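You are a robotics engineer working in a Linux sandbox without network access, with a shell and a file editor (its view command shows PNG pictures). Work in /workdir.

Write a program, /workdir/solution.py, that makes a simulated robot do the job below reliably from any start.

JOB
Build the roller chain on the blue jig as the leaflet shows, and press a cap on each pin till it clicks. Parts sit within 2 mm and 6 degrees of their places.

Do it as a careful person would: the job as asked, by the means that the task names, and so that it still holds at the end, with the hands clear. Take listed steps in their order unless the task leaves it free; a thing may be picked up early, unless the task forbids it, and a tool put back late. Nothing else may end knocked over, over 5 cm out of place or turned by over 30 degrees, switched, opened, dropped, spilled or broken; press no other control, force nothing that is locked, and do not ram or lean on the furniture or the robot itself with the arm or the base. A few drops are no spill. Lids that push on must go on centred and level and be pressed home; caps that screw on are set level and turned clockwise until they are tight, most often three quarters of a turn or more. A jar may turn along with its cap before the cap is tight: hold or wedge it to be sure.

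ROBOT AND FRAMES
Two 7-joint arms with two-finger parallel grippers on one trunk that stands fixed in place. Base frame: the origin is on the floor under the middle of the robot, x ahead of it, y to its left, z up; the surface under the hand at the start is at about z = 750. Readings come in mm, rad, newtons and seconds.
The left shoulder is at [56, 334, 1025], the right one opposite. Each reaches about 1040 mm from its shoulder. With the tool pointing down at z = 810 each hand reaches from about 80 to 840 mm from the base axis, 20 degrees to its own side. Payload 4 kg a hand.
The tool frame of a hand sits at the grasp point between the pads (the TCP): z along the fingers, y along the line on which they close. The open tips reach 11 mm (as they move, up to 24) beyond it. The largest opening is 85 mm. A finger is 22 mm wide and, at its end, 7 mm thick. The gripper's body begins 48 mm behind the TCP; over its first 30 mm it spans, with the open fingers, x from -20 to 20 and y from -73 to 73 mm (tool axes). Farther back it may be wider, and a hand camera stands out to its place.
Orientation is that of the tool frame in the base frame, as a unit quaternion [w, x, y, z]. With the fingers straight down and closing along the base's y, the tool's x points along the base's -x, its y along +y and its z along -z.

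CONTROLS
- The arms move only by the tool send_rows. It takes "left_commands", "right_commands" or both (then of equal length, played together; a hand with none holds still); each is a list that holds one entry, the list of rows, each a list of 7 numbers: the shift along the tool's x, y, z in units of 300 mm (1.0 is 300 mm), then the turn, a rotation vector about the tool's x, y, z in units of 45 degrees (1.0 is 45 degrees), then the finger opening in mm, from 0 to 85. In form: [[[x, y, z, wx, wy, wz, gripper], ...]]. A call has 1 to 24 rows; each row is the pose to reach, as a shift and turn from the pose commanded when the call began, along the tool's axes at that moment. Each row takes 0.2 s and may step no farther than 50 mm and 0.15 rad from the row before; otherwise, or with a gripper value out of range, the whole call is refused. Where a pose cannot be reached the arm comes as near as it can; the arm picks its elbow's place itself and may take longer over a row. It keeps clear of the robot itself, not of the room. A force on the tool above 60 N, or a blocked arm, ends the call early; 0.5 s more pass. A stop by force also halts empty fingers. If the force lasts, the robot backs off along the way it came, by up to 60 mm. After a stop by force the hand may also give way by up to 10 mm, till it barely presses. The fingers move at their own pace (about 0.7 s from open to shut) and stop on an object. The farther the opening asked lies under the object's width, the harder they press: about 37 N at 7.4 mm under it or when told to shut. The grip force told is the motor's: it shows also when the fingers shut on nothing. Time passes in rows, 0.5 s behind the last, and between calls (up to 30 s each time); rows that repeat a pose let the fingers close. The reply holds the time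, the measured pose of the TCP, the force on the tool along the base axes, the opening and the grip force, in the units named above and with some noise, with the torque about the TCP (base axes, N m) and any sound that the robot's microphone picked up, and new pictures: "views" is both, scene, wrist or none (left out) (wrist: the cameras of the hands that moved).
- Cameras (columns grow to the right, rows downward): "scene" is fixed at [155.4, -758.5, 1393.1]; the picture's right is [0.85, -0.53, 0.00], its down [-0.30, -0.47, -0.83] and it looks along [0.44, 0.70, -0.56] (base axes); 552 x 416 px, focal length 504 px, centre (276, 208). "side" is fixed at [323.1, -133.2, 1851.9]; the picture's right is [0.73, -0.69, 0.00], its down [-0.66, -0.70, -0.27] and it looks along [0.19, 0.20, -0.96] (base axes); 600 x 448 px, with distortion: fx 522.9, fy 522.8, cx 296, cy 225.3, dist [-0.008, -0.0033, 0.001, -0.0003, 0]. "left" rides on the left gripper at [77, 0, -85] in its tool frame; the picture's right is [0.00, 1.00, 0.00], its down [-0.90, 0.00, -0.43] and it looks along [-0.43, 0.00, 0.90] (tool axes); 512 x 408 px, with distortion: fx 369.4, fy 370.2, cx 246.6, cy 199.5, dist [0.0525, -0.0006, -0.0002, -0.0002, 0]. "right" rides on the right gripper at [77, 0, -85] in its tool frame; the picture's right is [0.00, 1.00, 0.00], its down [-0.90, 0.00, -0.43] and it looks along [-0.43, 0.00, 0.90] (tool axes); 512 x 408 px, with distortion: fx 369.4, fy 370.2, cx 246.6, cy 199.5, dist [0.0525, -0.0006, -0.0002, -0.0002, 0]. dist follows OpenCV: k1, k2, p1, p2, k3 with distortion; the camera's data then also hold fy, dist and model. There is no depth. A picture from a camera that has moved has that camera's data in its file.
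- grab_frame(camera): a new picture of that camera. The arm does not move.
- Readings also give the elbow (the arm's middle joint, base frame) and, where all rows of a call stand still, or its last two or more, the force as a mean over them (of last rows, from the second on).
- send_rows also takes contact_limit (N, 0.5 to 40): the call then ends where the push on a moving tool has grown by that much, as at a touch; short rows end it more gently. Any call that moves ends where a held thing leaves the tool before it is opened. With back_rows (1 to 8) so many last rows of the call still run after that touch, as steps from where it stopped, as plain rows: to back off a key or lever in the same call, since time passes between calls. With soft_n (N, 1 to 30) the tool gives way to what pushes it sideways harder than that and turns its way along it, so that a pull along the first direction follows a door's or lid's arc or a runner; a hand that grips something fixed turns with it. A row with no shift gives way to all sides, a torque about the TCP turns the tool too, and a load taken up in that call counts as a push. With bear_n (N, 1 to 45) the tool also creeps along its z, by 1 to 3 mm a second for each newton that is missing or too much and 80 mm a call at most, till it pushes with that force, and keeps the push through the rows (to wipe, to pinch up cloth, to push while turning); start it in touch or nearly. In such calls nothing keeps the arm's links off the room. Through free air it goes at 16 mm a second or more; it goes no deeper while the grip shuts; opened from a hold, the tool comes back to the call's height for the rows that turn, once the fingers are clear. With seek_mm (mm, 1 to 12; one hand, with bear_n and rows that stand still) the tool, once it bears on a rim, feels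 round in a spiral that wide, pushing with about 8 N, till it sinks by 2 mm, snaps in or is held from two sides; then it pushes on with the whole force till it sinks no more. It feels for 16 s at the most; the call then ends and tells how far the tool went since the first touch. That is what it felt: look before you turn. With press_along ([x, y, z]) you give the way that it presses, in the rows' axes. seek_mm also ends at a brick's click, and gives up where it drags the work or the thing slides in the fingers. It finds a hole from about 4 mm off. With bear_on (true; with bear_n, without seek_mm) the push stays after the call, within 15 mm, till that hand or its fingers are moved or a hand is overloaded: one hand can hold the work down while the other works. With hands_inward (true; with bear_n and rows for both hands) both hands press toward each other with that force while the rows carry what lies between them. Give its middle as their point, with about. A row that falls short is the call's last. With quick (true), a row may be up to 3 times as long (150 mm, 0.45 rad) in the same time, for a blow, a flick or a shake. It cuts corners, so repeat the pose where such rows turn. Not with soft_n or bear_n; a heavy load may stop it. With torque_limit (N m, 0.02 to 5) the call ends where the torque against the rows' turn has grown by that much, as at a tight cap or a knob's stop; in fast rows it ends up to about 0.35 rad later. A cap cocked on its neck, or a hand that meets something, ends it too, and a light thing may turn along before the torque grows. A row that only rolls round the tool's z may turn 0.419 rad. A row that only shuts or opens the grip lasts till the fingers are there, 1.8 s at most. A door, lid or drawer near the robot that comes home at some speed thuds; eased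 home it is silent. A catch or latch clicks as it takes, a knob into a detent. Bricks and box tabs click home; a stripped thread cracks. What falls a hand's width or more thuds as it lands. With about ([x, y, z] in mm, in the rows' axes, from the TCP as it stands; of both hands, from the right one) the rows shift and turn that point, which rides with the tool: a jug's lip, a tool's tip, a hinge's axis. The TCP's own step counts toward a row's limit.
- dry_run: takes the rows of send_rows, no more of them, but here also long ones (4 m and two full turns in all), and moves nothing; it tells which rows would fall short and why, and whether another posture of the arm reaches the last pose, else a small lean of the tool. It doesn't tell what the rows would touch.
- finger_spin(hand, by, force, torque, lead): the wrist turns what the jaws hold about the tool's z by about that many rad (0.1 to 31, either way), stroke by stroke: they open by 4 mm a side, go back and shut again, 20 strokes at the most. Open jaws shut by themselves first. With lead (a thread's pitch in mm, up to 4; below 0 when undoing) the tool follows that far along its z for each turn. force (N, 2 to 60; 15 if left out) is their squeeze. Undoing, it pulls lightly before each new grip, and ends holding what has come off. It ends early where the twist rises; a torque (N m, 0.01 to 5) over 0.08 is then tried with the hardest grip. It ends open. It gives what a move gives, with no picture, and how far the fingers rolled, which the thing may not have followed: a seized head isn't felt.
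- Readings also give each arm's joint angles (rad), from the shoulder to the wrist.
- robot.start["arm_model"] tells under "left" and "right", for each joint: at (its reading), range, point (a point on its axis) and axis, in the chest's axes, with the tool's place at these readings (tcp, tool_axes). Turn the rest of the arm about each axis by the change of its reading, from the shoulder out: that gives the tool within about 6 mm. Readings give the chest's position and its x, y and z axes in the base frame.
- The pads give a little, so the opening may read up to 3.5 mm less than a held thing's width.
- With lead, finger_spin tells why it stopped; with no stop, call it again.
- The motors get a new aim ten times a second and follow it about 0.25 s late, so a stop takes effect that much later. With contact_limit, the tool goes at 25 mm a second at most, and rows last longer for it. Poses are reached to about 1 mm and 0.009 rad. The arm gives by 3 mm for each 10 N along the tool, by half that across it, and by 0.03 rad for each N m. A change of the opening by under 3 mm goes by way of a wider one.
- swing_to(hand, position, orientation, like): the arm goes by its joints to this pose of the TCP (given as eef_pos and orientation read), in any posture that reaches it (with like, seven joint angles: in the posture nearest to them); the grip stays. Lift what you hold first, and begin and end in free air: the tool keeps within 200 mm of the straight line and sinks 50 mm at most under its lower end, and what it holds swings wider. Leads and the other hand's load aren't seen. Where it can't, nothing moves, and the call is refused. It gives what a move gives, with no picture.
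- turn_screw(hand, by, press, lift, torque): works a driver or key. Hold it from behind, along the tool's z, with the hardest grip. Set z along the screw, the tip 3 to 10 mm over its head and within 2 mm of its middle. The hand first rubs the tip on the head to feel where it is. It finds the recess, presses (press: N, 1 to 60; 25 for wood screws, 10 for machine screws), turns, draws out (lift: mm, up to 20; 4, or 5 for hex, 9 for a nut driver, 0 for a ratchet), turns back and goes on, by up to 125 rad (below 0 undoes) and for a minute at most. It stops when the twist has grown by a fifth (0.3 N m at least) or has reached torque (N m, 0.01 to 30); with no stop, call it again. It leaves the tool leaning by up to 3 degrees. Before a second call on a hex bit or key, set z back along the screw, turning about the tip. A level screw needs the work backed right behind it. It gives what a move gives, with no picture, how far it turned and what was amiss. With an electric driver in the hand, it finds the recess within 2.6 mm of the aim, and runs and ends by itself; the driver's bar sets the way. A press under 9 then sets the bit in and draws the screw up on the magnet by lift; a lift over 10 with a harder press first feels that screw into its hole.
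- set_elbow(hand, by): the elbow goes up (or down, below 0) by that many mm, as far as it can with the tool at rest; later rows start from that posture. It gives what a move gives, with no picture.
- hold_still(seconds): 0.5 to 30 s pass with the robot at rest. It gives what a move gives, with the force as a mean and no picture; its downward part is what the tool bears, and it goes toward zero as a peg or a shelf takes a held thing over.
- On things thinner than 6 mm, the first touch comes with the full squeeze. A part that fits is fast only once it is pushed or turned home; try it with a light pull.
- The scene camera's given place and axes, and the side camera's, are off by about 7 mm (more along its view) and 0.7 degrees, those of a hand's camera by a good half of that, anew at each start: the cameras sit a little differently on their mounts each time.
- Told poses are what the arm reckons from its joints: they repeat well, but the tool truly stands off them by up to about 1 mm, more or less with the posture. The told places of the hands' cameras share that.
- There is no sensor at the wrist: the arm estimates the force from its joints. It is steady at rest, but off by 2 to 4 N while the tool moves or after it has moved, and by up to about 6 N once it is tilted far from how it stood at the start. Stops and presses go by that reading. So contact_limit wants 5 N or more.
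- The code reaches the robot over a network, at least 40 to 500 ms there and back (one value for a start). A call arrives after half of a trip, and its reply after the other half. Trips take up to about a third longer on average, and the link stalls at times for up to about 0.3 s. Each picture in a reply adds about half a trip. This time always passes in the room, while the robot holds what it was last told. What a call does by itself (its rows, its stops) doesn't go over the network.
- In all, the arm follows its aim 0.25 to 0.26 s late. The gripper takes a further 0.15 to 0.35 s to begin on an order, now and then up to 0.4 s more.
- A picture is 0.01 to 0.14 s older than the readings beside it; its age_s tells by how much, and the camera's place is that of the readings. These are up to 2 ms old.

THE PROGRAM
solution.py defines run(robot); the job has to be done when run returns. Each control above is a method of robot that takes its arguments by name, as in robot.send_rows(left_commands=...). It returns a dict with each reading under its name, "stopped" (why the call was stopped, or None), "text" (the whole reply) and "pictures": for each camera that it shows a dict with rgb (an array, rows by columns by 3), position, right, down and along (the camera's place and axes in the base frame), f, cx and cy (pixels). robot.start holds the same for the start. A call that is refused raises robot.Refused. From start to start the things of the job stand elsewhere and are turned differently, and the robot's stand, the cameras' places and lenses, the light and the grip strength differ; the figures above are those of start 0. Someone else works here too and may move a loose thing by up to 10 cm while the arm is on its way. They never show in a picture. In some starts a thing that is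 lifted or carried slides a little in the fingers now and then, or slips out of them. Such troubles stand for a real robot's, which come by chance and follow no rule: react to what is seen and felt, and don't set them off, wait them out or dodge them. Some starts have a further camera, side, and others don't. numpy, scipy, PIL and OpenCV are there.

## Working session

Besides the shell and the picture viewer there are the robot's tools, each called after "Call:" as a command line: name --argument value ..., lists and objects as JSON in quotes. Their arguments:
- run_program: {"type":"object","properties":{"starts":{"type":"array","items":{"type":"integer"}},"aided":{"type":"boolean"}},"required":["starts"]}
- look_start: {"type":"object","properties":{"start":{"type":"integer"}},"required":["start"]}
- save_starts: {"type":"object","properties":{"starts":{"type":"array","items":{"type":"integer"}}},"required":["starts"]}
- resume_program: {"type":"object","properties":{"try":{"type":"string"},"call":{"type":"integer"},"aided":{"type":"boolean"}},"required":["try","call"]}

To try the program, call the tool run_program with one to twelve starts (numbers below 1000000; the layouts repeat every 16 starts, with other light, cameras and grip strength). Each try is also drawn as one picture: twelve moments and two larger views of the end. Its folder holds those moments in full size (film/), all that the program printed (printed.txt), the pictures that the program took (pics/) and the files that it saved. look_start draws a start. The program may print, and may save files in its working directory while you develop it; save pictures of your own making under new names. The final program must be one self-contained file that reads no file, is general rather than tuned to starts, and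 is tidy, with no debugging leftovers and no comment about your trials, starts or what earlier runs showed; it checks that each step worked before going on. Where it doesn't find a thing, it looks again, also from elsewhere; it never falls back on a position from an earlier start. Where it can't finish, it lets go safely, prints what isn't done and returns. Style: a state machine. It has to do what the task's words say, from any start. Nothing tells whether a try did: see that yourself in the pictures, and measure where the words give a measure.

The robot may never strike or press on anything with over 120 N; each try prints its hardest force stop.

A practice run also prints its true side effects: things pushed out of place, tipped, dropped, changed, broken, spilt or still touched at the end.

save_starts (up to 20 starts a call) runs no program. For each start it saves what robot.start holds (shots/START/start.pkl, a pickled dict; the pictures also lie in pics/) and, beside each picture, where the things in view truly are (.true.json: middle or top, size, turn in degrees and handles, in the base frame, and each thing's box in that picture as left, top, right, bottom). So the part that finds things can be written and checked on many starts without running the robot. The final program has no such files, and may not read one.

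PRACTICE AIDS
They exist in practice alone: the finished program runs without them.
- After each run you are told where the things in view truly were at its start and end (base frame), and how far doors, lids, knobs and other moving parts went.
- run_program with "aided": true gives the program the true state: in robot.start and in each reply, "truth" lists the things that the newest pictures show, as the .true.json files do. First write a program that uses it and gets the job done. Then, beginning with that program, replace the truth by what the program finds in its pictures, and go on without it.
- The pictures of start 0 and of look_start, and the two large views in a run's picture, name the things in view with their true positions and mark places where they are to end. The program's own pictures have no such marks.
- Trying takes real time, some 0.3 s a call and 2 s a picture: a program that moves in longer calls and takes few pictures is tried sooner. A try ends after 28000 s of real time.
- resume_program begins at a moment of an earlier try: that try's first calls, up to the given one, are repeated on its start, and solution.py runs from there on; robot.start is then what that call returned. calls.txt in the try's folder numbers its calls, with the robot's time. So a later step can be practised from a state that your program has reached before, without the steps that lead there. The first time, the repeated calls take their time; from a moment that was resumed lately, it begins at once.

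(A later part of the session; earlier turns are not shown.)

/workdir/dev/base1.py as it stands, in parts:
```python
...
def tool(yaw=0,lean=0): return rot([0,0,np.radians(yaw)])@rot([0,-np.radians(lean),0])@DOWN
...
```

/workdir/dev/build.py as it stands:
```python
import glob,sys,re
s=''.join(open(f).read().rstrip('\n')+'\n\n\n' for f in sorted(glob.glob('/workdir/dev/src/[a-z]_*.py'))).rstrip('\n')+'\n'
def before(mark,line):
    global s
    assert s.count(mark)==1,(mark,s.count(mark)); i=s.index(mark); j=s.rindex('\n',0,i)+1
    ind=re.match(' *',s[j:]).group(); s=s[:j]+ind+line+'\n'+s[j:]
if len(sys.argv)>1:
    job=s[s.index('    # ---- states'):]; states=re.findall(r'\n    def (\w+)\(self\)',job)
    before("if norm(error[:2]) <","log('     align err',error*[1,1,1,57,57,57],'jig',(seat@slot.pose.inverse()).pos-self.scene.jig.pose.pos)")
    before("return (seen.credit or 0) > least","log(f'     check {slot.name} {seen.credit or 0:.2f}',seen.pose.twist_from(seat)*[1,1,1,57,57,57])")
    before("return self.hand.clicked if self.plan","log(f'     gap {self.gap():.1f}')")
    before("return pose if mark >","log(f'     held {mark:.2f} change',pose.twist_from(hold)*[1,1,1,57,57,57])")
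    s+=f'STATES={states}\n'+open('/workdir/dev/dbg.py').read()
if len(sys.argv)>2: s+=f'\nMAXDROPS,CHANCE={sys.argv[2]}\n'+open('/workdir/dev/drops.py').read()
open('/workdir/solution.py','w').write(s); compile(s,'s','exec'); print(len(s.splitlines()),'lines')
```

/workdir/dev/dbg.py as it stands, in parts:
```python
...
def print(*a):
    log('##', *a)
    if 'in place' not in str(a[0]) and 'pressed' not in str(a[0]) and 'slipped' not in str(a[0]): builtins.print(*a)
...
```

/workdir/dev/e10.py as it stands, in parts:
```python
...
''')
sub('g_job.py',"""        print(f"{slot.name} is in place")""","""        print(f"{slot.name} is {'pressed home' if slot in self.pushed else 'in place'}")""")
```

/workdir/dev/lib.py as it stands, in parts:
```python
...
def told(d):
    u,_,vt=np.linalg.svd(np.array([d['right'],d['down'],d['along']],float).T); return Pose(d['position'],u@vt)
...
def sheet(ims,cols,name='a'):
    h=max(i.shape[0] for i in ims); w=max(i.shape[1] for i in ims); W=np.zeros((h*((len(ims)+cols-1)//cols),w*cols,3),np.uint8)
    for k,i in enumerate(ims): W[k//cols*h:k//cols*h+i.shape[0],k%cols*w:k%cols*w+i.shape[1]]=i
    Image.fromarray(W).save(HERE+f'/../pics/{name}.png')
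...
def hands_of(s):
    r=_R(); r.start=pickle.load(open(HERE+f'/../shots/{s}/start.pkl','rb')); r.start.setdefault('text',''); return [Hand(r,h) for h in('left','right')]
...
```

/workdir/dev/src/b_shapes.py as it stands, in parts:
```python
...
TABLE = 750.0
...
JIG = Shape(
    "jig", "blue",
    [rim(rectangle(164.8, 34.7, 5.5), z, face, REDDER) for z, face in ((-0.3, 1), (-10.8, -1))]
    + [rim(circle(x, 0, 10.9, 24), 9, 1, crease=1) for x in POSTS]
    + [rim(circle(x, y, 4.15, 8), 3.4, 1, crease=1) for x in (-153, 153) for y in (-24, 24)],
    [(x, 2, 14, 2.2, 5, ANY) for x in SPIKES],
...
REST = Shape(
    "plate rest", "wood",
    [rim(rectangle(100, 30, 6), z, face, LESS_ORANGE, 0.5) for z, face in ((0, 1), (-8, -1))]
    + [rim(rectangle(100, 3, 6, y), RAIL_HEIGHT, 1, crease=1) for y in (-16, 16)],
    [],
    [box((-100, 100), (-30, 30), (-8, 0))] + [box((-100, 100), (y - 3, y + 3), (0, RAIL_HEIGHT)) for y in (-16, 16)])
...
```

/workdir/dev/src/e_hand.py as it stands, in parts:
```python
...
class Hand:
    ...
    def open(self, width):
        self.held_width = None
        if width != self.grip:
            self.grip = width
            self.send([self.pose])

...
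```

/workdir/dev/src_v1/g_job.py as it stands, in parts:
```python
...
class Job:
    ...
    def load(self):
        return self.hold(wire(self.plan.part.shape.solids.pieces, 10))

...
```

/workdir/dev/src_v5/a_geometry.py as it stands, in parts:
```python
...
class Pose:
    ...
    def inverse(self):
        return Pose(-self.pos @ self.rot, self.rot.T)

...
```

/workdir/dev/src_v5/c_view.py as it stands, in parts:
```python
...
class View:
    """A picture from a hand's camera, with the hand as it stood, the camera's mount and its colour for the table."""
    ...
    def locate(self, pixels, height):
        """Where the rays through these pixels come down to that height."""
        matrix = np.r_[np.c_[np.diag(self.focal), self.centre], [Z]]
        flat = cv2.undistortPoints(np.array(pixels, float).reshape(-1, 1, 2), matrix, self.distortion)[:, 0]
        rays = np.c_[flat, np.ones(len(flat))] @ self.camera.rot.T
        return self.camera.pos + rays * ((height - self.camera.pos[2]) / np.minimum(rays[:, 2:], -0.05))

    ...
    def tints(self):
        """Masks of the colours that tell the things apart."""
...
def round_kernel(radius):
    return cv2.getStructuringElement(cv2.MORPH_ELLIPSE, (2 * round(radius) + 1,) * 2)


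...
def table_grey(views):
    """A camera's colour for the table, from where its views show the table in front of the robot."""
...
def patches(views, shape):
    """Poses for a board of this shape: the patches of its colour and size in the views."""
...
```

Call:
run_program --starts '[15,5,2,8]' --aided true

```text
start 15: the program ran to its end; ended at 1078 s after 647 calls; force stops 0; side effects: none; picture: runs/027_start15/film.png
truly, at the start (base frame, mm): chain pin middle [772.0, 251.0, 774.0], turned 39.0 degrees; outer plate middle [572.0, -234.0, 770.0], turned 3.0 degrees; chain pin middle [498.0, 184.0, 774.0], turned 46.0 degrees; outer plate middle [575.0, -288.0, 770.0], turned 3.0 degrees; chain pin middle [572.0, 39.0, 786.0], turned 30.0 degrees; outer plate middle [578.0, -342.0, 770.0], turned 3.0 degrees; chain pin middle [516.0, -19.0, 774.0], turned 133.0 degrees; outer plate middle [581.0, -396.0, 770.0], turned 3.0 degrees; roller link middle [626.0, 371.0, 765.0], turned -92.0 degrees; roller link middle [426.0, 185.0, 765.0], turned 59.0 degrees; roller link middle [663.0, 86.0, 765.0], turned -1.0 degrees; retaining cap middle [516.0, -148.0, 755.0], turned 52.0 degrees; retaining cap middle [711.0, -51.0, 755.0], turned 179.0 degrees; retaining cap middle [465.0, -346.0, 755.0], turned -17.0 degrees; retaining cap middle [412.0, -239.0, 755.0], turned -104.0 degrees; pin stand middle [550.0, 310.0, 763.0], turned -90.0 degrees
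truly, at the end (base frame, mm): chain pin middle [590.0, -65.0, 786.0], turned 37.0 degrees; outer plate middle [590.0, -40.0, 768.0], turned 90.0 degrees; chain pin middle [590.0, 85.0, 786.0], turned 47.0 degrees; outer plate middle [590.0, 60.0, 768.0], turned 90.0 degrees; chain pin middle [590.0, 35.0, 786.0], turned 32.0 degrees; outer plate middle [590.0, -40.0, 803.0], turned 90.0 degrees; chain pin middle [590.0, -15.0, 786.0], turned 133.0 degrees; outer plate middle [590.0, 60.0, 803.0], turned 90.0 degrees; roller link middle [590.0, 110.0, 786.0], turned 90.0 degrees; roller link middle [590.0, -90.0, 786.0], turned 90.0 degrees; roller link middle [590.0, 10.0, 786.0], turned -90.0 degrees; retaining cap middle [590.0, 35.0, 811.0], turned 164.0 degrees; retaining cap middle [590.0, -15.0, 811.0], turned 84.0 degrees; retaining cap middle [590.0, -65.0, 811.0], turned -20.0 degrees; retaining cap middle [590.0, 85.0, 811.0], turned -136.0 degrees; vee block middle [350.0, -650.0, 771.0], turned 0.0 degrees
The chain is built and all four caps have clicked.

start 5: the program ran to its end; ended at 823 s after 467 calls; force stops 0; side effects: none; picture: runs/027_start5/film.png
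truly, at the start (base frame, mm): chain pin middle [506.0, 245.0, 774.0], turned 156.0 degrees; outer plate middle [549.0, -257.0, 770.0], turned 9.0 degrees; chain pin middle [807.0, 235.0, 774.0], turned -17.0 degrees; outer plate middle [557.0, -311.0, 770.0], turned 9.0 degrees; chain pin middle [649.0, 104.0, 786.0], turned -164.0 degrees; outer plate middle [565.0, -364.0, 770.0], turned 9.0 degrees; chain pin middle [746.0, 170.0, 774.0], turned -1.0 degrees; outer plate middle [573.0, -418.0, 770.0], turned 9.0 degrees; roller link middle [713.0, 380.0, 765.0], turned 122.0 degrees; roller link middle [531.0, -21.0, 765.0], turned -56.0 degrees; roller link middle [771.0, -21.0, 765.0], turned 161.0 degrees; retaining cap middle [761.0, -121.0, 755.0], turned -120.0 degrees; retaining cap middle [805.0, 129.0, 755.0], turned -63.0 degrees; retaining cap middle [722.0, -308.0, 755.0], turned -34.0 degrees; retaining cap middle [733.0, -262.0, 755.0], turned 54.0 degrees; plate rest middle [561.0, -338.0, 759.0], turned -81.0 degrees
truly, at the end (base frame, mm): chain pin middle [640.0, -65.0, 786.0], turned 141.0 degrees; outer plate middle [640.0, -40.0, 768.0], turned 90.0 degrees; chain pin middle [640.0, -15.0, 786.0], turned -32.0 degrees; outer plate middle [640.0, 60.0, 803.0], turned 90.0 degrees; chain pin middle [640.0, 85.0, 786.0], turned -164.0 degrees; outer plate middle [640.0, 60.0, 768.0], turned 90.0 degrees; chain pin middle [640.0, 35.0, 786.0], turned -1.0 degrees; outer plate middle [640.0, -40.0, 803.0], turned 90.0 degrees; roller link middle [640.0, 10.0, 786.0], turned 90.0 degrees; roller link middle [640.0, 110.0, 786.0], turned -90.0 degrees; roller link middle [640.0, -90.0, 786.0], turned -90.0 degrees; retaining cap middle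 [640.0, -65.0, 811.0], turned -121.0 degrees; retaining cap middle [640.0, -15.0, 811.0], turned -61.0 degrees; retaining cap middle [640.0, 35.0, 811.0], turned -10.0 degrees; retaining cap middle [640.0, 85.0, 811.0], turned 8.0 degrees; vee block middle [400.0, -650.0, 771.0], turned 0.0 degrees
The chain is built and all four caps have clicked.

start 2: the program ran to its end; ended at 844 s after 517 calls; force stops 0; side effects: none; picture: runs/027_start2/film.png
truly, at the start (base frame, mm): chain pin middle [429.0, 170.0, 774.0], turned -145.0 degrees; outer plate middle [619.0, -271.0, 770.0], turned -25.0 degrees; chain pin middle [520.0, 208.0, 788.0], turned -43.0 degrees; outer plate middle [596.0, -319.0, 770.0], turned -25.0 degrees; chain pin middle [535.0, 354.0, 774.0], turned -43.0 degrees; outer plate middle [573.0, -368.0, 770.0], turned -25.0 degrees; chain pin middle [403.0, -108.0, 774.0], turned -137.0 degrees; outer plate middle [550.0, -417.0, 770.0], turned -25.0 degrees; roller link middle [574.0, 132.0, 765.0], turned 90.0 degrees; roller link middle [663.0, 211.0, 765.0], turned 136.0 degrees; roller link middle [417.0, -26.0, 765.0], turned 167.0 degrees; retaining cap middle [621.0, -500.0, 755.0], turned -155.0 degrees; retaining cap middle [611.0, -176.0, 755.0], turned 31.0 degrees; retaining cap middle [481.0, -433.0, 755.0], turned 129.0 degrees; retaining cap middle [468.0, -154.0, 755.0], turned 15.0 degrees; pin stand middle [502.0, 221.0, 763.0], turned -88.0 degrees
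truly, at the end (base frame, mm): chain pin middle [540.0, -115.0, 786.0], turned -144.0 degrees; outer plate middle [540.0, -40.0, 803.0], turned 90.0 degrees; chain pin middle [540.0, -15.0, 786.0], turned -44.0 degrees; outer plate middle [540.0, -40.0, 768.0], turned 90.0 degrees; chain pin middle [540.0, -165.0, 786.0], turned -88.0 degrees; outer plate middle [540.0, -140.0, 768.0], turned 90.0 degrees; chain pin middle [540.0, -65.0, 786.0], turned -137.0 degrees; outer plate middle [540.0, -140.0, 803.0], turned 90.0 degrees; roller link middle [540.0, 10.0, 786.0], turned 90.0 degrees; roller link middle [540.0, -90.0, 786.0], turned 90.0 degrees; roller link middle [540.0, -190.0, 786.0], turned -90.0 degrees; retaining cap middle [540.0, -115.0, 811.0], turned -157.0 degrees; retaining cap middle [540.0, -65.0, 811.0], turned -155.0 degrees; retaining cap middle [540.0, -165.0, 811.0], turned 138.0 degrees; retaining cap middle [540.0, -15.0, 811.0], turned 42.0 degrees; plate rest middle [585.0, -344.0, 759.0], turned -115.0 degrees
The chain is built and all four caps have clicked.

start 8: the program ran to its end; ended at 1517 s after 759 calls; force stops 0; side effects: none; picture: runs/027_start8/film.png
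truly, at the start (base frame, mm): chain pin middle [671.0, 39.0, 786.0], turned -180.0 degrees; outer plate middle [621.0, -241.0, 770.0], turned -2.0 degrees; chain pin middle [781.0, 360.0, 774.0], turned 153.0 degrees; outer plate middle [620.0, -295.0, 770.0], turned -2.0 degrees; chain pin middle [644.0, 260.0, 774.0], turned -45.0 degrees; outer plate middle [618.0, -349.0, 770.0], turned -2.0 degrees; chain pin middle [532.0, 355.0, 774.0], turned 21.0 degrees; outer plate middle [617.0, -403.0, 770.0], turned -2.0 degrees; roller link middle [733.0, 148.0, 765.0], turned 0.0 degrees; roller link middle [506.0, -50.0, 765.0], turned -14.0 degrees; roller link middle [782.0, -137.0, 765.0], turned -102.0 degrees; retaining cap middle [453.0, -176.0, 755.0], turned -111.0 degrees; retaining cap middle [766.0, -240.0, 755.0], turned -142.0 degrees; retaining cap middle [463.0, -293.0, 755.0], turned 0.0 degrees; retaining cap middle [673.0, -507.0, 755.0], turned -121.0 degrees; plate rest middle [619.0, -322.0, 759.0], turned -92.0 degrees
truly, at the end (base frame, mm): chain pin middle [640.0, 35.0, 786.0], turned -179.0 degrees; outer plate middle [640.0, 10.0, 803.0], turned 90.0 degrees; chain pin middle [640.0, -115.0, 786.0], turned 123.0 degrees; outer plate middle [640.0, -90.0, 768.0], turned 90.0 degrees; chain pin middle [640.0, -15.0, 786.0], turned -61.0 degrees; outer plate middle [640.0, -90.0, 803.0], turned 90.0 degrees; outer plate middle [640.0, 10.0, 768.0], turned 90.0 degrees; roller link middle [640.0, 60.0, 786.0], turned -89.0 degrees; roller link middle [640.0, -140.0, 786.0], turned 90.0 degrees; roller link middle [640.0, -40.0, 786.0], turned -90.0 degrees; retaining cap middle [640.0, 35.0, 811.0], turned -154.0 degrees; retaining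 cap middle [640.0, -15.0, 811.0], turned -156.0 degrees; retaining cap middle [640.0, -115.0, 811.0], turned 0.0 degrees; retaining cap middle [640.0, -65.0, 811.0], turned -96.0 degrees; vee block middle [400.0, -700.0, 771.0], turned 0.0 degrees; plate rest middle [618.0, -338.0, 759.0], turned -92.0 degrees
The chain is built and all four caps have clicked.
```

```bash
cd /workdir/dev; for r in 15 5 2 8; do echo "== $r"; grep -E 'PULLED|UNHEARD|heard: (snap|pop)|PICTURE|^GO_OVER|^PUSH|## cap' ../runs/027_start$r/log.txt | sed 's/.*heard: /h:/; s/ *PULLED, clicked now/pull/; s/ is in place//; s/ is pressed home/ pressed/; s/## //' | tr '\n' ' ' | tr -s ' '; echo; done; awk '/^GO_OVER/{n++} n==2' ../runs/027_start5/log.txt | cut -c1-140; python3 ev.py 027_start8 0 9999 250 | tail -26
```

```text
== 15
h:snap pull True UNHEARD cap 1 h:snap cap 3 PUSH h:snap cap 4 pressed h:pop h:snap cap 2 GO_OVER PUSH cap 1 pressed GO_OVER PUSH cap 2 pressed GO_OVER PUSH h:snap pull True cap 3 GO_OVER PUSH cap 1 pressed GO_OVER PUSH cap 2 pressed GO_OVER PUSH cap 3 pressed GO_OVER PUSH cap 4 pressed GO_OVER 
== 5
h:snap pull True UNHEARD cap 1 h:snap pull True UNHEARD cap 2 h:snap pull True cap 3 h:snap pull True UNHEARD cap 4 GO_OVER PUSH cap 1 pressed GO_OVER PUSH cap 2 pressed GO_OVER PUSH cap 3 pressed GO_OVER PUSH cap 4 pressed GO_OVER 
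== 2
h:snap pull True UNHEARD cap 1 h:snap pull True cap 2 h:snap h:pop pull False UNHEARD cap 4 h:snap cap 3 GO_OVER PUSH cap 1 pressed GO_OVER PUSH cap 2 pressed GO_OVER PUSH cap 3 pressed GO_OVER PUSH h:snap cap 4 pressed GO_OVER 
== 8
h:snap pull True cap 1 h:snap cap 2 h:snap pull True cap 4 h:snap cap 3 GO_OVER PUSH cap 1 pressed GO_OVER PUSH cap 2 pressed GO_OVER PUSH cap 3 pressed GO_OVER PUSH cap 4 pressed GO_OVER 
GO_OVER 
  438 t783 send r [638.7 -14.1 875.9] [-150.   -0.   -0.] op84.7 F[2 1 0]   
PUSH 
  439 t785 send r [638.6 -14.3 875.8] [-150.   -0.   -0.] op0.0 F[2 1 1]   
  440 t786 send r [639.5 -14.3 852.3] [-150.   -0.    0.] op0.0 F[ 2 -1  1]   
  441 t787 send r [640.1 -15.1 840.4] [-150.   -0.   -0.] op0.0 F[ 0 -1  9] cont20  
  442 t788 send r [639.5 -14.8 863.8] [-150.    0.   -0.] op0.0 F[2 0 0]   
  443 t789 send r [639.8 -15.3 870.5] [-150.    0.    0.] op0.0 F[1 0 0]   
  444 t790 send r [638.9 -14.8 875.7] [-150.    0.   -0.] op0.0 F[ 2  0 -1]   
CHECK 
  445 t792 send r [638.9 -13.8 876.4] [-150.   -0.   -0.] op85.3 F[ 2  0 -1]   
  446 pic
     check cap 2 0.81 [ 0.8  0.1  0.  -0.2 -0.4 -0. ]
## cap 2 is pressed home
CHOOSE 
276 LOOK plate[635,-210,770]t0c0.45 r c4.4 281u(21s) -plate[635,-211,770]t0c0.25 T[634,-215,761]y-1t124 283u 285u +plate[650,-215,787]t71c0.47 287u 289u -plate[648,-212,770]t0c0.13 +plate[635,-214,764]t52c0.64
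307 LOOK plate[635,-215,762]t55c0.56 r c29.1 DRAG 311u -plate[635,-216,764]t56c0.39 314u 316u +plate[638,-215,768]t57c0.65
316 LOOK plate[638,-215,768]t57c0.65 r c17.7 DRAG 320u -plate[637,-217,770]t0c0.25 323u 325u +plate[638,-215,769]t58c0.61
325 LOOK plate[638,-215,769]t58c0.61 r c16.0 DRAG 329u -plate[637,-217,770]t0c0.25 332u 334u 336u +plate[634,-214,760]t56c0.54 338u
338 LOOK plate[635,-215,761]t55c0.78 r c23.6 DRAG 342u DRAG[-90,0] 352u +plate[635,-214,760]t52c0.76 T[633,-215,761]y2t127
352 LOOK plate[635,-214,760]t52c0.76 r c30.3 DRAG 357u
357 LOOK plate[632,-213,759]t54c0.43 r c30.8 DRAG 361u -plate[634,-214,764]t0c0.36 +plate[633,-214,761]t111c0.63
361 LOOK plate[633,-214,761]t111c0.63 l c18.2 DRAG 366u
366 LOOK plate[632,-214,762]t127c0.55 r c19.5 DRAG 371u DRAG[-87,-23] 380u +plate[620,-214,765]t6c0.56 None 382u -plate[621,-214,764]t0c0.24 +plate[627,-218,752]t0c0.69
382 LOOK plate[627,-218,752]t0c0.69 r c37.1 DRAG 386u DRAG[52,-30] 395u +plate[680,-234,752]t0c0.83
395 LOOK plate[680,-234,752]t0c0.83 r c3.6 399u G20.0 LOSE 408u +plate[582,7,752]t0c0.74 T[582,6,752]y100t0
408 LOOK plate[582,7,752]t0c0.74 r c15.4 DRAG 412u DRAG[-15,26] 421u +plate[571,31,752]t0c0.84 T[570,30,752]y100t0
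440 LOOK cap[453,-176,755]t0c0.86 r c0.0 445u DROP14 456u +cap[510,-132,755]t180c0.78 T[509,-133,755]y139t180
456 LOOK cap[766,-240,755]t0c0.81 r c1.6 460u DROP36 471u +cap[685,-149,759]t96c0.64 T[685,-150,759]y96t97
490 LOOK cap[674,-506,755]t0c0.86 r c0.2 494u DROP38 505u 507u 509u 511u
511 LOOK cap[685,-150,759]t97c0.65 r c16.9 DRAG 515u DRAG[15,-26] 524u +cap[698,-166,759]t88c0.50 T[697,-167,759]y-59t90 526u 528u 530u
530 LOOK cap[510,-133,755]t180c0.77 l c31.2 535u G18.3 SET_DOWN
541 LOOK cap[459,1,760]t90c0.74 l c32.9 551u +cap[703,-283,759]t89c0.53 G18.3 SET_DOWN
557 LOOK cap[520,-41,757]t0c0.74 r c0.1 566u G18.3 seek 583u -cap[647,-66,810]t0c0.13 +cap[668,-101,767]t0c0.83 T[668,-101,767]y-36t0
597 LOOK cap[703,-283,759]t89c0.53 r c68.8 601u -cap[700,-283,759]t89c0.04 T[697,-167,759]y-59t90 603u 606u 608u 610u
610 LOOK cap[697,-166,759]t88c0.54 r c73.0 614u +cap[687,-22,754]t16c0.66 T[688,-22,755]y-85t180 G18.1 SET_DOWN
620 LOOK cap[687,-22,754]t16c0.66 l c17.9 DRAG 630u DRAG[16,58] 639u +cap[706,40,755]t180c0.81 T[706,40,755]y-79t180
639 LOOK cap[706,40,755]t180c0.81 l c49.4 642u G18.8 SET_DOWN
649 LOOK cap[479,-60,761]t90c0.76 l c32.0 656u G18.1 SET_DOWN
686 LOOK cap[519,37,759]t91c0.78 l c33.2 690u G17.6 SET_DOWN
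697 LOOK cap[520,-40,757]t0c0.78 r c0.6 707u G18.8 ok PUSH ok PUSH ok PUSH ok PUSH ok FINISH END 396.139685749 260 MB
```

```bash
cd /workdir/dev; python3 ev.py 027_start15 0 9999 330 | tail -14; grep -n 'heard: pop' ../runs/027_start15/log.txt | cut -c1-200
```

```text
384 LOOK cap[460,119,756]t0c0.67 l c0.0 394u +cap[468,167,759]t90c0.62 T[467,168,759]y105t90 G18.7 ok
409 LOOK cap[468,167,759]t90c0.62 r c34.3 415u G18.7 SET_DOWN
421 LOOK cap[459,122,750]t0c0.62 l c17.0 DRAG 430u
430 LOOK cap[458,122,755]t180c0.71 r c31.5 436u G18.4 SET_DOWN
442 LOOK cap[459,1,760]t90c0.73 r c34.0 452u G18.4 SET_DOWN
459 LOOK cap[460,119,762]t0c0.73 l c0.0 468u G18.4 seek PUSH ok
493 LOOK cap[610,-54,771]t92c0.50 l c152.9 DRAG 497u DRAG[0,-30] 505u 507u +cap[612,-54,771]t89c0.76 T[611,-53,771]y124t90
507 LOOK cap[612,-54,771]t89c0.76 r c142.2 DRAG 513u
513 LOOK cap[610,-54,771]t91c0.60 l c150.1 DRAG 518u
518 LOOK cap[611,-54,771]t91c0.59 r c142.0 DRAG 523u -cap[610,-55,771]t93c0.57 +cap[610,-55,768]t89c0.67
523 LOOK cap[610,-55,768]t89c0.67 l c179.3 DRAG 528u
528 LOOK cap[612,-53,771]t94c0.68 r c127.9 DRAG 533u DRAG[0,60] POP 542u 544u +cap[617,-35,767]t0c0.87 T[617,-34,767]y128t0
544 LOOK cap[617,-35,767]t0c0.87 r c3.2 548u G18.7 ok PUSH ok PUSH ok PUSH 589u
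589 LOOK cap[590,36,819]t22c0.45 l c1.4 594u G18.7 ok PUSH ok PUSH ok PUSH ok PUSH ok FINISH END 154.150313016 259 MB
908:  538 t941 send r [611.5   3.3 837. ] [ -0.  22. -24.] op0.0 F[-1  3 -2]   heard: pop
```

```bash
cd /workdir/dev; python3 build.py && python3 lint.py; cp ../solution.py good_028.py; cp -r src src_v6; grep -c 'development\|pickle\|log(' ../solution.py; grep -n 'log(' ../solution.py; md5sum ../solution.py
```

```text
1808 lines
unused global run
1
375:        red, green, blue = cv2.split(np.log(cv2.GaussianBlur(self.tone(), (0, 0), 1.0) + 0.03))
780e3c8931915d7d8a8cc467177b5a8c  ../solution.py
```

Call:
run_program --starts '[40,41,42,43,44,45]' --aided false

```text
start 40: the program ran to its end; ended at 62 s after 42 calls; force stops 0; side effects: none; picture: runs/028_start40/film.png
truly, at the start (base frame, mm): chain pin middle [671.0, 39.0, 786.0], turned -180.0 degrees; outer plate middle [621.0, -241.0, 770.0], turned -2.0 degrees; chain pin middle [781.0, 360.0, 774.0], turned 153.0 degrees; outer plate middle [620.0, -295.0, 770.0], turned -2.0 degrees; chain pin middle [644.0, 260.0, 774.0], turned -45.0 degrees; outer plate middle [618.0, -349.0, 770.0], turned -2.0 degrees; chain pin middle [532.0, 355.0, 774.0], turned 21.0 degrees; outer plate middle [617.0, -403.0, 770.0], turned -2.0 degrees; roller link middle [733.0, 148.0, 765.0], turned 0.0 degrees; roller link middle [506.0, -50.0, 765.0], turned -14.0 degrees; roller link middle [782.0, -137.0, 765.0], turned -102.0 degrees; retaining cap middle [453.0, -176.0, 755.0], turned -111.0 degrees; retaining cap middle [766.0, -240.0, 755.0], turned -142.0 degrees; retaining cap middle [463.0, -293.0, 755.0], turned 0.0 degrees; retaining cap middle [673.0, -507.0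, 755.0], turned -121.0 degrees; plate rest middle [619.0, -322.0, 759.0], turned -92.0 degrees
truly, at the end (base frame, mm): chain pin middle [671.0, 39.0, 786.0], turned -180.0 degrees; outer plate middle [621.0, -241.0, 770.0], turned -2.0 degrees; chain pin middle [781.0, 360.0, 774.0], turned 153.0 degrees; outer plate middle [620.0, -295.0, 770.0], turned -2.0 degrees; chain pin middle [644.0, 260.0, 774.0], turned -45.0 degrees; outer plate middle [618.0, -349.0, 770.0], turned -2.0 degrees; chain pin middle [532.0, 355.0, 774.0], turned 21.0 degrees; outer plate middle [617.0, -403.0, 770.0], turned -2.0 degrees; roller link middle [733.0, 148.0, 765.0], turned 0.0 degrees; roller link middle [506.0, -50.0, 765.0], turned -14.0 degrees; roller link middle [782.0, -137.0, 765.0], turned -102.0 degrees; retaining cap middle [453.0, -176.0, 755.0], turned -111.0 degrees; retaining cap middle [766.0, -240.0, 755.0], turned -142.0 degrees; retaining cap middle [463.0, -293.0, 755.0], turned 0.0 degrees; retaining cap middle [673.0, -507.0, 755.0], turned -121.0 degrees; vee block middle [400.0, -700.0, 771.0], turned 0.0 degrees
The jig was not found.
Not done: pin 1, pin 2, pin 3, pin 4, lower plate 1, lower plate 2, roller link 1, roller link 2, roller link 3, upper plate 1, upper plate 2, cap 1, cap 2, cap 3, cap 4

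start 41: the program ran to its end; ended at 655 s after 412 calls; force stops 0; side effects: none; picture: runs/028_start41/film.png
truly, at the start (base frame, mm): chain pin middle [748.0, 76.0, 774.0], turned 86.0 degrees; outer plate middle [566.0, -370.0, 770.0], turned -5.0 degrees; chain pin middle [452.0, 129.0, 774.0], turned 170.0 degrees; outer plate middle [562.0, -424.0, 770.0], turned -5.0 degrees; chain pin middle [534.0, 44.0, 774.0], turned 157.0 degrees; outer plate middle [558.0, -477.0, 770.0], turned -5.0 degrees; chain pin middle [712.0, -78.0, 774.0], turned 16.0 degrees; outer plate middle [553.0, -531.0, 770.0], turned -5.0 degrees; roller link middle [471.0, -180.0, 765.0], turned -17.0 degrees; roller link middle [679.0, 34.0, 765.0], turned -56.0 degrees; roller link middle [769.0, 180.0, 765.0], turned 116.0 degrees; retaining cap middle [382.0, -38.0, 755.0], turned -127.0 degrees; retaining cap middle [379.0, -408.0, 755.0], turned 119.0 degrees; retaining cap middle [656.0, -375.0, 755.0], turned -60.0 degrees; retaining cap middle [630.0, -463.0, 755.0], turned 125.0 degrees; plate rest middle [560.0, -450.0, 759.0], turned -95.0 degrees
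truly, at the end (base frame, mm): chain pin middle [590.0, -115.0, 786.0], turned 86.0 degrees; outer plate middle [590.0, -90.0, 768.0], turned 90.0 degrees; outer plate middle [590.0, -90.0, 803.0], turned 90.0 degrees; chain pin middle [590.0, -65.0, 786.0], turned 157.0 degrees; outer plate middle [590.0, -190.0, 768.0], turned 90.0 degrees; chain pin middle [590.0, -215.0, 786.0], turned 15.0 degrees; outer plate middle [590.0, -190.0, 803.0], turned 90.0 degrees; roller link middle [590.0, -40.0, 786.0], turned 90.0 degrees; roller link middle [590.0, -240.0, 786.0], turned -90.0 degrees; roller link middle [590.0, -140.0, 786.0], turned 90.0 degrees; retaining cap middle [590.0, -65.0, 811.0], turned -126.0 degrees; retaining cap middle [590.0, -115.0, 811.0], turned 118.0 degrees; retaining cap middle [590.0, -215.0, 811.0], turned -64.0 degrees; retaining cap middle [590.0, -165.0, 811.0], turned 127.0 degrees; plate rest middle [560.0, -450.0, 759.0], turned -95.0 degrees; vee block middle [350.0, -800.0, 771.0], turned 0.0 degrees
pin 4 is in place
pin 3 is in place
pin 2 is in place
pin 1 is in place
lower plate 2 is in place
lower plate 1 is in place
roller link 3 is in place
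A link slipped out of the fingers.
A link slipped out of the fingers.
roller link 2 is in place
roller link 1 is in place
upper plate 2 is in place
upper plate 1 is in place
cap 4 is in place
cap 1 is in place
cap 2 is in place
cap 3 is in place
cap 1 is pressed home
cap 2 is pressed home
cap 3 is pressed home
cap 4 is pressed home
The chain is built and all four caps have clicked.

start 42: the program ran to its end; ended at 573 s after 355 calls; force stops 0; side effects: none; picture: runs/028_start42/film.png
truly, at the start (base frame, mm): chain pin middle [489.0, 319.0, 774.0], turned -141.0 degrees; outer plate middle [505.0, -191.0, 770.0], turned -9.0 degrees; chain pin middle [534.0, 323.0, 774.0], turned 170.0 degrees; outer plate middle [496.0, -245.0, 770.0], turned -9.0 degrees; chain pin middle [495.0, 255.0, 774.0], turned -152.0 degrees; outer plate middle [487.0, -298.0, 770.0], turned -9.0 degrees; chain pin middle [568.0, 231.0, 788.0], turned 74.0 degrees; outer plate middle [478.0, -351.0, 770.0], turned -9.0 degrees; roller link middle [387.0, -73.0, 765.0], turned 61.0 degrees; roller link middle [662.0, 239.0, 765.0], turned -67.0 degrees; roller link middle [643.0, -331.0, 765.0], turned -130.0 degrees; retaining cap middle [710.0, -393.0, 755.0], turned 49.0 degrees; retaining cap middle [489.0, 5.0, 755.0], turned -21.0 degrees; retaining cap middle [739.0, -190.0, 755.0], turned 42.0 degrees; retaining cap middle [675.0, -235.0, 755.0], turned -117.0 degrees; pin stand middle [572.0, 191.0, 763.0], turned -101.0 degrees
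truly, at the end (base frame, mm): chain pin middle [590.0, -165.0, 786.0], turned 173.0 degrees; outer plate middle [590.0, -40.0, 768.0], turned 90.0 degrees; chain pin middle [590.0, -115.0, 786.0], turned 140.0 degrees; outer plate middle [590.0, -140.0, 768.0], turned 90.0 degrees; chain pin middle [590.0, -65.0, 786.0], turned -151.0 degrees; outer plate middle [590.0, -140.0, 803.0], turned 90.0 degrees; chain pin middle [590.0, -15.0, 786.0], turned 74.0 degrees; outer plate middle [590.0, -40.0, 803.0], turned 90.0 degrees; roller link middle [590.0, 10.0, 786.0], turned 90.0 degrees; roller link middle [590.0, -190.0, 786.0], turned -91.0 degrees; roller link middle [590.0, -90.0, 786.0], turned -90.0 degrees; retaining cap middle [590.0, -65.0, 811.0], turned 49.0 degrees; retaining cap middle [590.0, -15.0, 811.0], turned -24.0 degrees; retaining cap middle [590.0, -115.0, 811.0], turned 41.0 degrees; retaining cap middle [590.0, -165.0, 811.0], turned -117.0 degrees; plate rest middle [492.0, -271.0, 759.0], turned -99.0 degrees
pin 4 is in place
pin 3 is in place
pin 2 is in place
pin 1 is in place
lower plate 2 is in place
lower plate 1 is in place
roller link 3 is in place
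roller link 2 is in place
roller link 1 is in place
upper plate 2 is in place
upper plate 1 is in place
cap 4 is in place
cap 1 is in place
cap 2 is in place
cap 3 is in place
cap 1 is pressed home
cap 2 is pressed home
cap 3 is pressed home
cap 4 is pressed home
The chain is built and all four caps have clicked.

start 43: the program ran to its end; ended at 563 s after 369 calls; force stops 0; side effects: none; picture: runs/028_start43/film.png
truly, at the start (base frame, mm): chain pin middle [685.0, 348.0, 774.0], turned -108.0 degrees; outer plate middle [650.0, -316.0, 770.0], turned 15.0 degrees; chain pin middle [631.0, -22.0, 786.0], turned 87.0 degrees; outer plate middle [664.0, -369.0, 770.0], turned 15.0 degrees; chain pin middle [542.0, 163.0, 774.0], turned 99.0 degrees; outer plate middle [678.0, -421.0, 770.0], turned 15.0 degrees; chain pin middle [801.0, -50.0, 774.0], turned 6.0 degrees; outer plate middle [692.0, -473.0, 770.0], turned 15.0 degrees; roller link middle [761.0, 159.0, 765.0], turned -45.0 degrees; roller link middle [537.0, -23.0, 765.0], turned -69.0 degrees; roller link middle [687.0, 157.0, 765.0], turned 94.0 degrees; retaining cap middle [755.0, -76.0, 755.0], turned -39.0 degrees; retaining cap middle [584.0, -297.0, 755.0], turned -82.0 degrees; retaining cap middle [720.0, -258.0, 755.0], turned -51.0 degrees; retaining cap middle [486.0, -347.0, 755.0], turned -129.0 degrees; plate rest middle [671.0, -395.0, 759.0], turned -75.0 degrees
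truly, at the end (base frame, mm): chain pin middle [640.0, -165.0, 786.0], turned -153.0 degrees; outer plate middle [640.0, -140.0, 768.0], turned 90.0 degrees; chain pin middle [640.0, -115.0, 786.0], turned 87.0 degrees; outer plate middle [640.0, -40.0, 768.0], turned 90.0 degrees; chain pin middle [640.0, -15.0, 786.0], turned 98.0 degrees; outer plate middle [640.0, -139.0, 803.0], turned 90.0 degrees; chain pin middle [640.0, -64.0, 786.0], turned 7.0 degrees; outer plate middle [640.0, -39.0, 803.0], turned 90.0 degrees; roller link middle [640.0, -189.0, 786.0], turned 90.0 degrees; roller link middle [640.0, -89.0, 786.0], turned -90.0 degrees; roller link middle [640.0, 11.0, 786.0], turned 90.0 degrees; retaining cap middle [640.0, -165.0, 811.0], turned -39.0 degrees; retaining cap middle [640.0, -64.0, 811.0], turned -80.0 degrees; retaining cap middle [640.0, -115.0, 811.0], turned -51.0 degrees; retaining cap middle [640.0, -15.0, 811.0], turned -129.0 degrees; vee block middle [400.0, -750.0, 771.0], turned 0.0 degrees
pin 2 is in place
pin 3 is in place
pin 4 is in place
pin 1 is in place
lower plate 1 is in place
lower plate 2 is in place
roller link 2 is in place
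roller link 3 is in place
roller link 1 is in place
upper plate 1 is in place
upper plate 2 is in place
cap 1 is in place
cap 2 is in place
cap 3 is in place
cap 4 is in place
cap 1 is pressed home
cap 2 is pressed home
cap 3 is pressed home
cap 4 is pressed home
The chain is built and all four caps have clicked.

start 44: the program ran to its end; ended at 711 s after 423 calls; force stops 0; side effects: none; picture: runs/028_start44/film.png
truly, at the start (base frame, mm): chain pin middle [708.0, 215.0, 774.0], turned -4.0 degrees; outer plate middle [442.0, -326.0, 770.0], turned -24.0 degrees; chain pin middle [538.0, -3.0, 786.0], turned -3.0 degrees; outer plate middle [420.0, -376.0, 770.0], turned -24.0 degrees; chain pin middle [544.0, -50.0, 786.0], turned -132.0 degrees; outer plate middle [399.0, -425.0, 770.0], turned -24.0 degrees; chain pin middle [427.0, -73.0, 774.0], turned 85.0 degrees; outer plate middle [377.0, -475.0, 770.0], turned -24.0 degrees; roller link middle [586.0, 156.0, 765.0], turned -125.0 degrees; roller link middle [338.0, 10.0, 765.0], turned -164.0 degrees; roller link middle [634.0, -22.0, 765.0], turned 95.0 degrees; retaining cap middle [639.0, -135.0, 755.0], turned 31.0 degrees; retaining cap middle [428.0, 82.0, 755.0], turned 115.0 degrees; retaining cap middle [669.0, -373.0, 755.0], turned -139.0 degrees; retaining cap middle [622.0, -304.0, 755.0], turned -117.0 degrees; pin stand middle [500.0, 210.0, 763.0], turned -90.0 degrees
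truly, at the end (base frame, mm): chain pin middle [540.0, -165.0, 786.0], turned -34.0 degrees; outer plate middle [540.0, -140.0, 768.0], turned 90.0 degrees; chain pin middle [540.0, -15.0, 786.0], turned -3.0 degrees; outer plate middle [540.0, -40.0, 768.0], turned 90.0 degrees; chain pin middle [540.0, -65.0, 786.0], turned -132.0 degrees; outer plate middle [540.0, -40.0, 803.0], turned 90.0 degrees; chain pin middle [540.0, -115.0, 786.0], turned 86.0 degrees; outer plate middle [540.0, -140.0, 803.0], turned 90.0 degrees; roller link middle [540.0, -190.0, 786.0], turned -90.0 degrees; roller link middle [540.0, -90.0, 786.0], turned -90.0 degrees; roller link middle [540.0, 10.0, 786.0], turned 90.0 degrees; retaining cap middle [540.0, -165.0, 811.0], turned 31.0 degrees; retaining cap middle [540.0, -15.0, 811.0], turned 119.0 degrees; retaining cap middle [540.0, -65.0, 811.0], turned -140.0 degrees; retaining cap middle [540.0, -115.0, 811.0], turned -113.0 degrees; plate rest middle [409.0, -400.0, 759.0], turned -114.0 degrees
pin 3 is in place
pin 4 is in place
pin 2 is in place
pin 1 is in place
lower plate 2 is in place
A plate slipped out of the fingers.
lower plate 1 is in place
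roller link 3 is in place
A link slipped out of the fingers.
roller link 2 is in place
roller link 1 is in place
upper plate 2 is in place
upper plate 1 is in place
cap 1 is in place
cap 4 is in place
cap 2 is in place
cap 3 is in place
cap 1 is pressed home
cap 2 is pressed home
cap 3 is pressed home
cap 4 is pressed home
The chain is built and all four caps have clicked.

start 45: the program ran to its end; ended at 843 s after 438 calls; force stops 0; side effects: none; picture: runs/028_start45/film.png
truly, at the start (base frame, mm): chain pin middle [623.0, 394.0, 774.0], turned 70.0 degrees; outer plate middle [537.0, -279.0, 770.0], turned 10.0 degrees; chain pin middle [479.0, 222.0, 774.0], turned 120.0 degrees; outer plate middle [547.0, -333.0, 770.0], turned 10.0 degrees; chain pin middle [608.0, -58.0, 786.0], turned -91.0 degrees; outer plate middle [556.0, -386.0, 770.0], turned 10.0 degrees; chain pin middle [545.0, 377.0, 774.0], turned 154.0 degrees; outer plate middle [565.0, -439.0, 770.0], turned 10.0 degrees; roller link middle [621.0, 242.0, 765.0], turned 59.0 degrees; roller link middle [701.0, 308.0, 765.0], turned -68.0 degrees; roller link middle [684.0, -184.0, 765.0], turned 45.0 degrees; retaining cap middle [765.0, -147.0, 755.0], turned -30.0 degrees; retaining cap middle [405.0, -337.0, 755.0], turned -131.0 degrees; retaining cap middle [779.0, -267.0, 755.0], turned -112.0 degrees; retaining cap middle [647.0, -256.0, 755.0], turned 125.0 degrees; pin stand middle [550.0, 260.0, 763.0], turned -90.0 degrees
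truly, at the end (base frame, mm): chain pin middle [590.0, -115.0, 786.0], turned 40.0 degrees; outer plate middle [590.0, 10.0, 768.0], turned 90.0 degrees; chain pin middle [590.0, 35.0, 786.0], turned 119.0 degrees; outer plate middle [590.0, -90.0, 768.0], turned -90.0 degrees; chain pin middle [590.0, -15.0, 786.0], turned -89.0 degrees; outer plate middle [590.0, -90.0, 803.0], turned 90.0 degrees; chain pin middle [590.0, -65.0, 786.0], turned 155.0 degrees; outer plate middle [590.0, 10.0, 803.0], turned 90.0 degrees; roller link middle [590.0, 60.0, 786.0], turned -90.0 degrees; roller link middle [590.0, -140.0, 786.0], turned -90.0 degrees; roller link middle [590.0, -40.0, 786.0], turned 90.0 degrees; retaining cap middle [590.0, -115.0, 811.0], turned -30.0 degrees; retaining cap middle [590.0, 35.0, 811.0], turned -131.0 degrees; retaining cap middle [590.0, -15.0, 811.0], turned -111.0 degrees; retaining cap middle [590.0, -65.0, 811.0], turned 125.0 degrees; plate rest middle [551.0, -359.0, 759.0], turned -80.0 degrees
pin 3 is in place
pin 4 is in place
pin 2 is in place
pin 1 is in place
lower plate 2 is in place
A plate slipped out of the fingers.
A plate slipped out of the fingers.
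lower plate 1 is in place
roller link 2 is in place
roller link 3 is in place
roller link 1 is in place
A plate slipped out of the fingers.
upper plate 2 is in place
upper plate 1 is in place
cap 1 is in place
cap 2 is in place
cap 3 is in place
cap 4 is in place
cap 1 is pressed home
cap 2 is pressed home
cap 3 is pressed home
cap 4 is pressed home
The chain is built and all four caps have clicked.
```

```bash
cd /workdir/dev; export OMP_NUM_THREADS=1 OPENBLAS_NUM_THREADS=1; ls ../runs/028_start40/pics | grep png | tr '\n' ' '; cat > loadrun.py <<'EOF'
from lib import *
MOUNT=hands_of(0)
def run_views(run,count=None):
    """views from the pictures that an unaided run left (told mounts)"""
    out=[]
    for f in sorted(glob.glob(f'/workdir/runs/{run}/pics/*.png')):
        name=f[:-4].split('_')[-1]
        if name not in('left','right') or f.split('/')[-1].startswith('000'): continue
        d=json.load(open(f[:-4]+'.json')); d['rgb']=np.array(Image.open(f).convert('RGB')); m=MOUNT[name=='right'].mount
        v=View(d,told(d)@m.inverse(),85,m,np.ones(3)); v.name=name; v.file=f; out.append(v)
        if len(out)==count: break
    return out
def greyed(V):
    G={h:table_grey([v for v in V if v.name==h]) for h in('left','right')}
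    out=[]
    for v in V: w=View(v.picture,v.tool,85,v.tool.inverse()@v.camera,G[v.name]); w.name=v.name; w.file=v.file; out.append(w)
    return out,G
EOF
python3 - <<'EOF'
from loadrun import *
V,G=greyed(run_views('028_start40',10)); print(G)
ims=[]
for v in V:
    im=v.rgb.copy(); m=v.tints['blue']; im[m^cv2.erode(m.astype(np.uint8),np.ones((3,3))).astype(bool)]=(255,0,0); ims.append(cv2.resize(im,None,fx=.6,fy=.6,interpolation=cv2.INTER_AREA))
sheet(ims,5); print(list(patches(V,JIG)))
EOF
```

```text
000_left.png 000_right.png 000_scene.png 000_side.png 004_left.png 006_left.png 008_left.png 011_left.png 013_left.png 017_right.png 019_right.png 021_right.png 024_right.png 026_right.png 030_left.png 033_left.png 035_left.png 038_left.png 042_right.png 044_right.png 046_right.png 049_right.png {'left': array([114., 133., 134.]), 'right': array([140., 153., 160.])}
[]
```

View /workdir/pics/a.png

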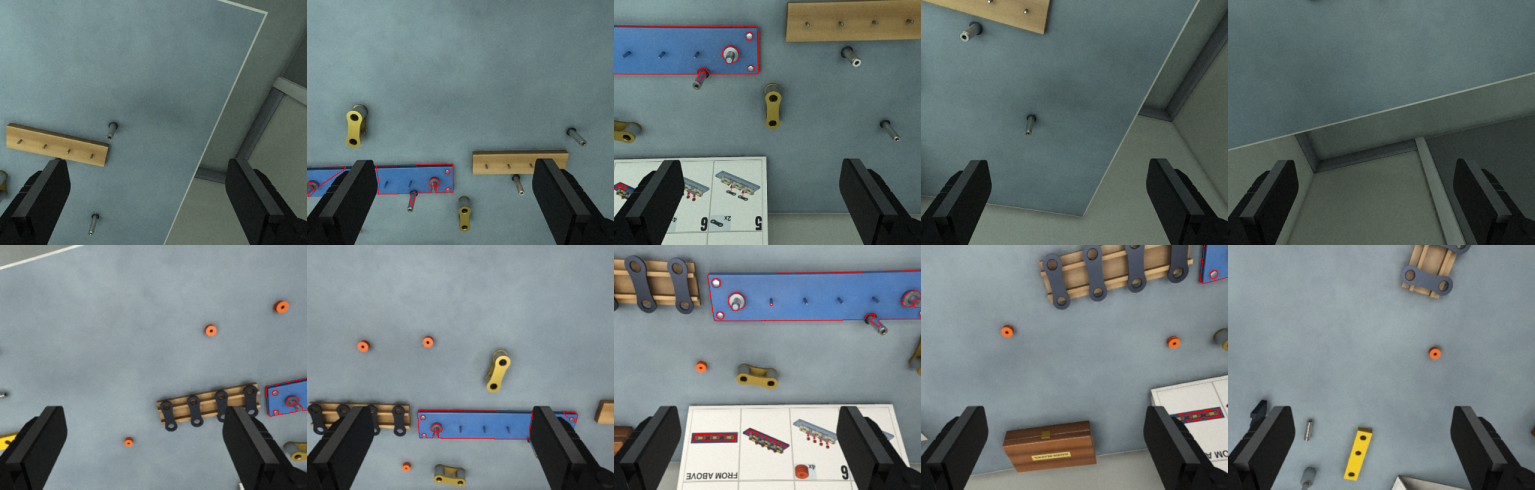

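```bash
cd /workdir/dev; export OMP_NUM_THREADS=1 OPENBLAS_NUM_THREADS=1; cat > t38.py <<'EOF'
from loadrun import *
def rects(views,shape):
    length, width = np.ptp(shape.solids.corners[:, :2], axis=0)
    votes = np.zeros((550, 800), np.uint8)
    for view in views:
        mask = cv2.morphologyEx(view.tints[shape.tint].astype(np.uint8), cv2.MORPH_OPEN, np.ones((5, 5)))
        if mask.any():
            cells = (view.locate(np.argwhere(mask)[:, ::-1], TABLE + 10)[:, :2] / 2 + [0, 400]).astype(int)
            votes[tuple(cells[((cells >= 0) & (cells < votes.shape)).all(1)].T)] = 1
    count, labels = cv2.connectedComponents(cv2.dilate(votes, round_kernel(10)))
    out=[]
    for label in range(1, count):
        cells = np.argwhere((labels == label) & (votes > 0))
        middle, sides, angle = cv2.minAreaRect((cells * 2 - [-1, 799]).astype(np.float32))
        if max(sides)>length*.5: out.append(f"({middle[0]:.0f},{middle[1]:.0f}) {max(sides)-length:+.0f} {min(sides)-width:+.0f}")
    return out
for D in sorted(glob.glob('/workdir/runs/0*_start*')):
    r=D.split('/')[-1]
    if int(r[:3]) not in (17,23,24,28): continue
    V,G=greyed(run_views(r,10)); print(r,rects(V,JIG),'|',rects(V,REST))
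EOF
python3 t38.py
```

```text
017_start22 ['(591,-42) +5 +11', '(873,-86) -138 -22'] | ['(449,-257) +3 +7', '(554,255) -3 +3']
017_start23 ['(638,-42) +13 +13'] | ['(562,-297) +5 +9', '(601,256) +10 +1']
017_start24 ['(653,-40) +5 +35'] | ['(601,259) -4 +0', '(618,-321) +6 +7']
017_start25 ['(589,-139) +3 +7'] | ['(560,-450) +12 +7', '(549,160) -6 -4', '(959,-533) -84 -43']
017_start26 ['(587,-90) +5 +19'] | ['(494,-269) +5 +6', '(568,189) -4 +8']
017_start27 ['(641,-91) +7 +21'] | ['(602,210) +6 +6', '(664,-393) +10 +10']
023_start28 ['(539,-90) +5 +7'] | ['(409,-398) +5 +7', '(500,210) -2 -2', '(890,-482) -73 -47']
023_start29 ['(584,-44) +1 +13'] | ['(545,-356) +8 +11', '(544,252) -6 -2', '(910,-518) +16 +37']
023_start30 ['(536,12) +9 +9'] | ['(381,-194) +5 +5', '(495,312) -1 -1']
023_start31 ['(585,10) +13 +15'] | ['(543,309) -8 +4', '(569,-314) +2 +11']
023_start32 ['(633,10) +9 +15'] | ['(594,306) -6 +2', '(646,-273) +11 +8']
023_start33 ['(647,-84) +5 +31'] | ['(601,218) -2 +4', '(633,-384) +6 +15', '(972,-505) -84 -10']
024_start34 ['(539,-90) +5 +11', '(812,-237) -107 -17'] | ['(507,220) -6 +11', '(584,-341) +6 +7']
024_start35 ['(586,-88) +5 +9'] | ['(548,212) -6 +2', '(670,-361) +8 +8', '(957,-480) -96 -48']
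024_start36 ['(537,-40) +9 +7'] | ['(464,-371) +1 +12', '(497,257) +4 -4', '(880,-440) -76 +42']
024_start37 ['(641,-1) +15 +14'] | ['(562,-339) +7 +8', '(604,302) +2 +2']
024_start38 ['(588,-44) +9 +9'] | ['(443,-266) +7 +3', '(546,258) +2 -2', '(931,-543) +25 +89']
024_start39 ['(630,-40) +5 +17'] | ['(563,-290) +10 +10', '(590,259) -3 +1']
028_start40 ['(654,-41) +7 +42'] | ['(598,258) -2 +0', '(615,-323) +5 +6']
028_start41 ['(591,-139) +7 +7'] | ['(560,-452) +7 +6', '(550,162) -2 -2', '(955,-535) -75 -43']
028_start42 ['(587,-93) +7 +11'] | ['(489,-273) +5 +5', '(570,187) -0 +4', '(908,-548) -25 +16']
028_start43 ['(639,-95) +3 +15'] | ['(601,207) -4 +4', '(668,-400) +8 +9']
028_start44 ['(537,-91) +11 +11'] | ['(406,-404) +6 +7', '(496,209) +0 -1', '(889,-495) -67 -5']
028_start45 ['(591,-41) +3 +21'] | ['(547,-355) +7 +9', '(553,254) -6 +4', '(922,-457) -94 +29']
```

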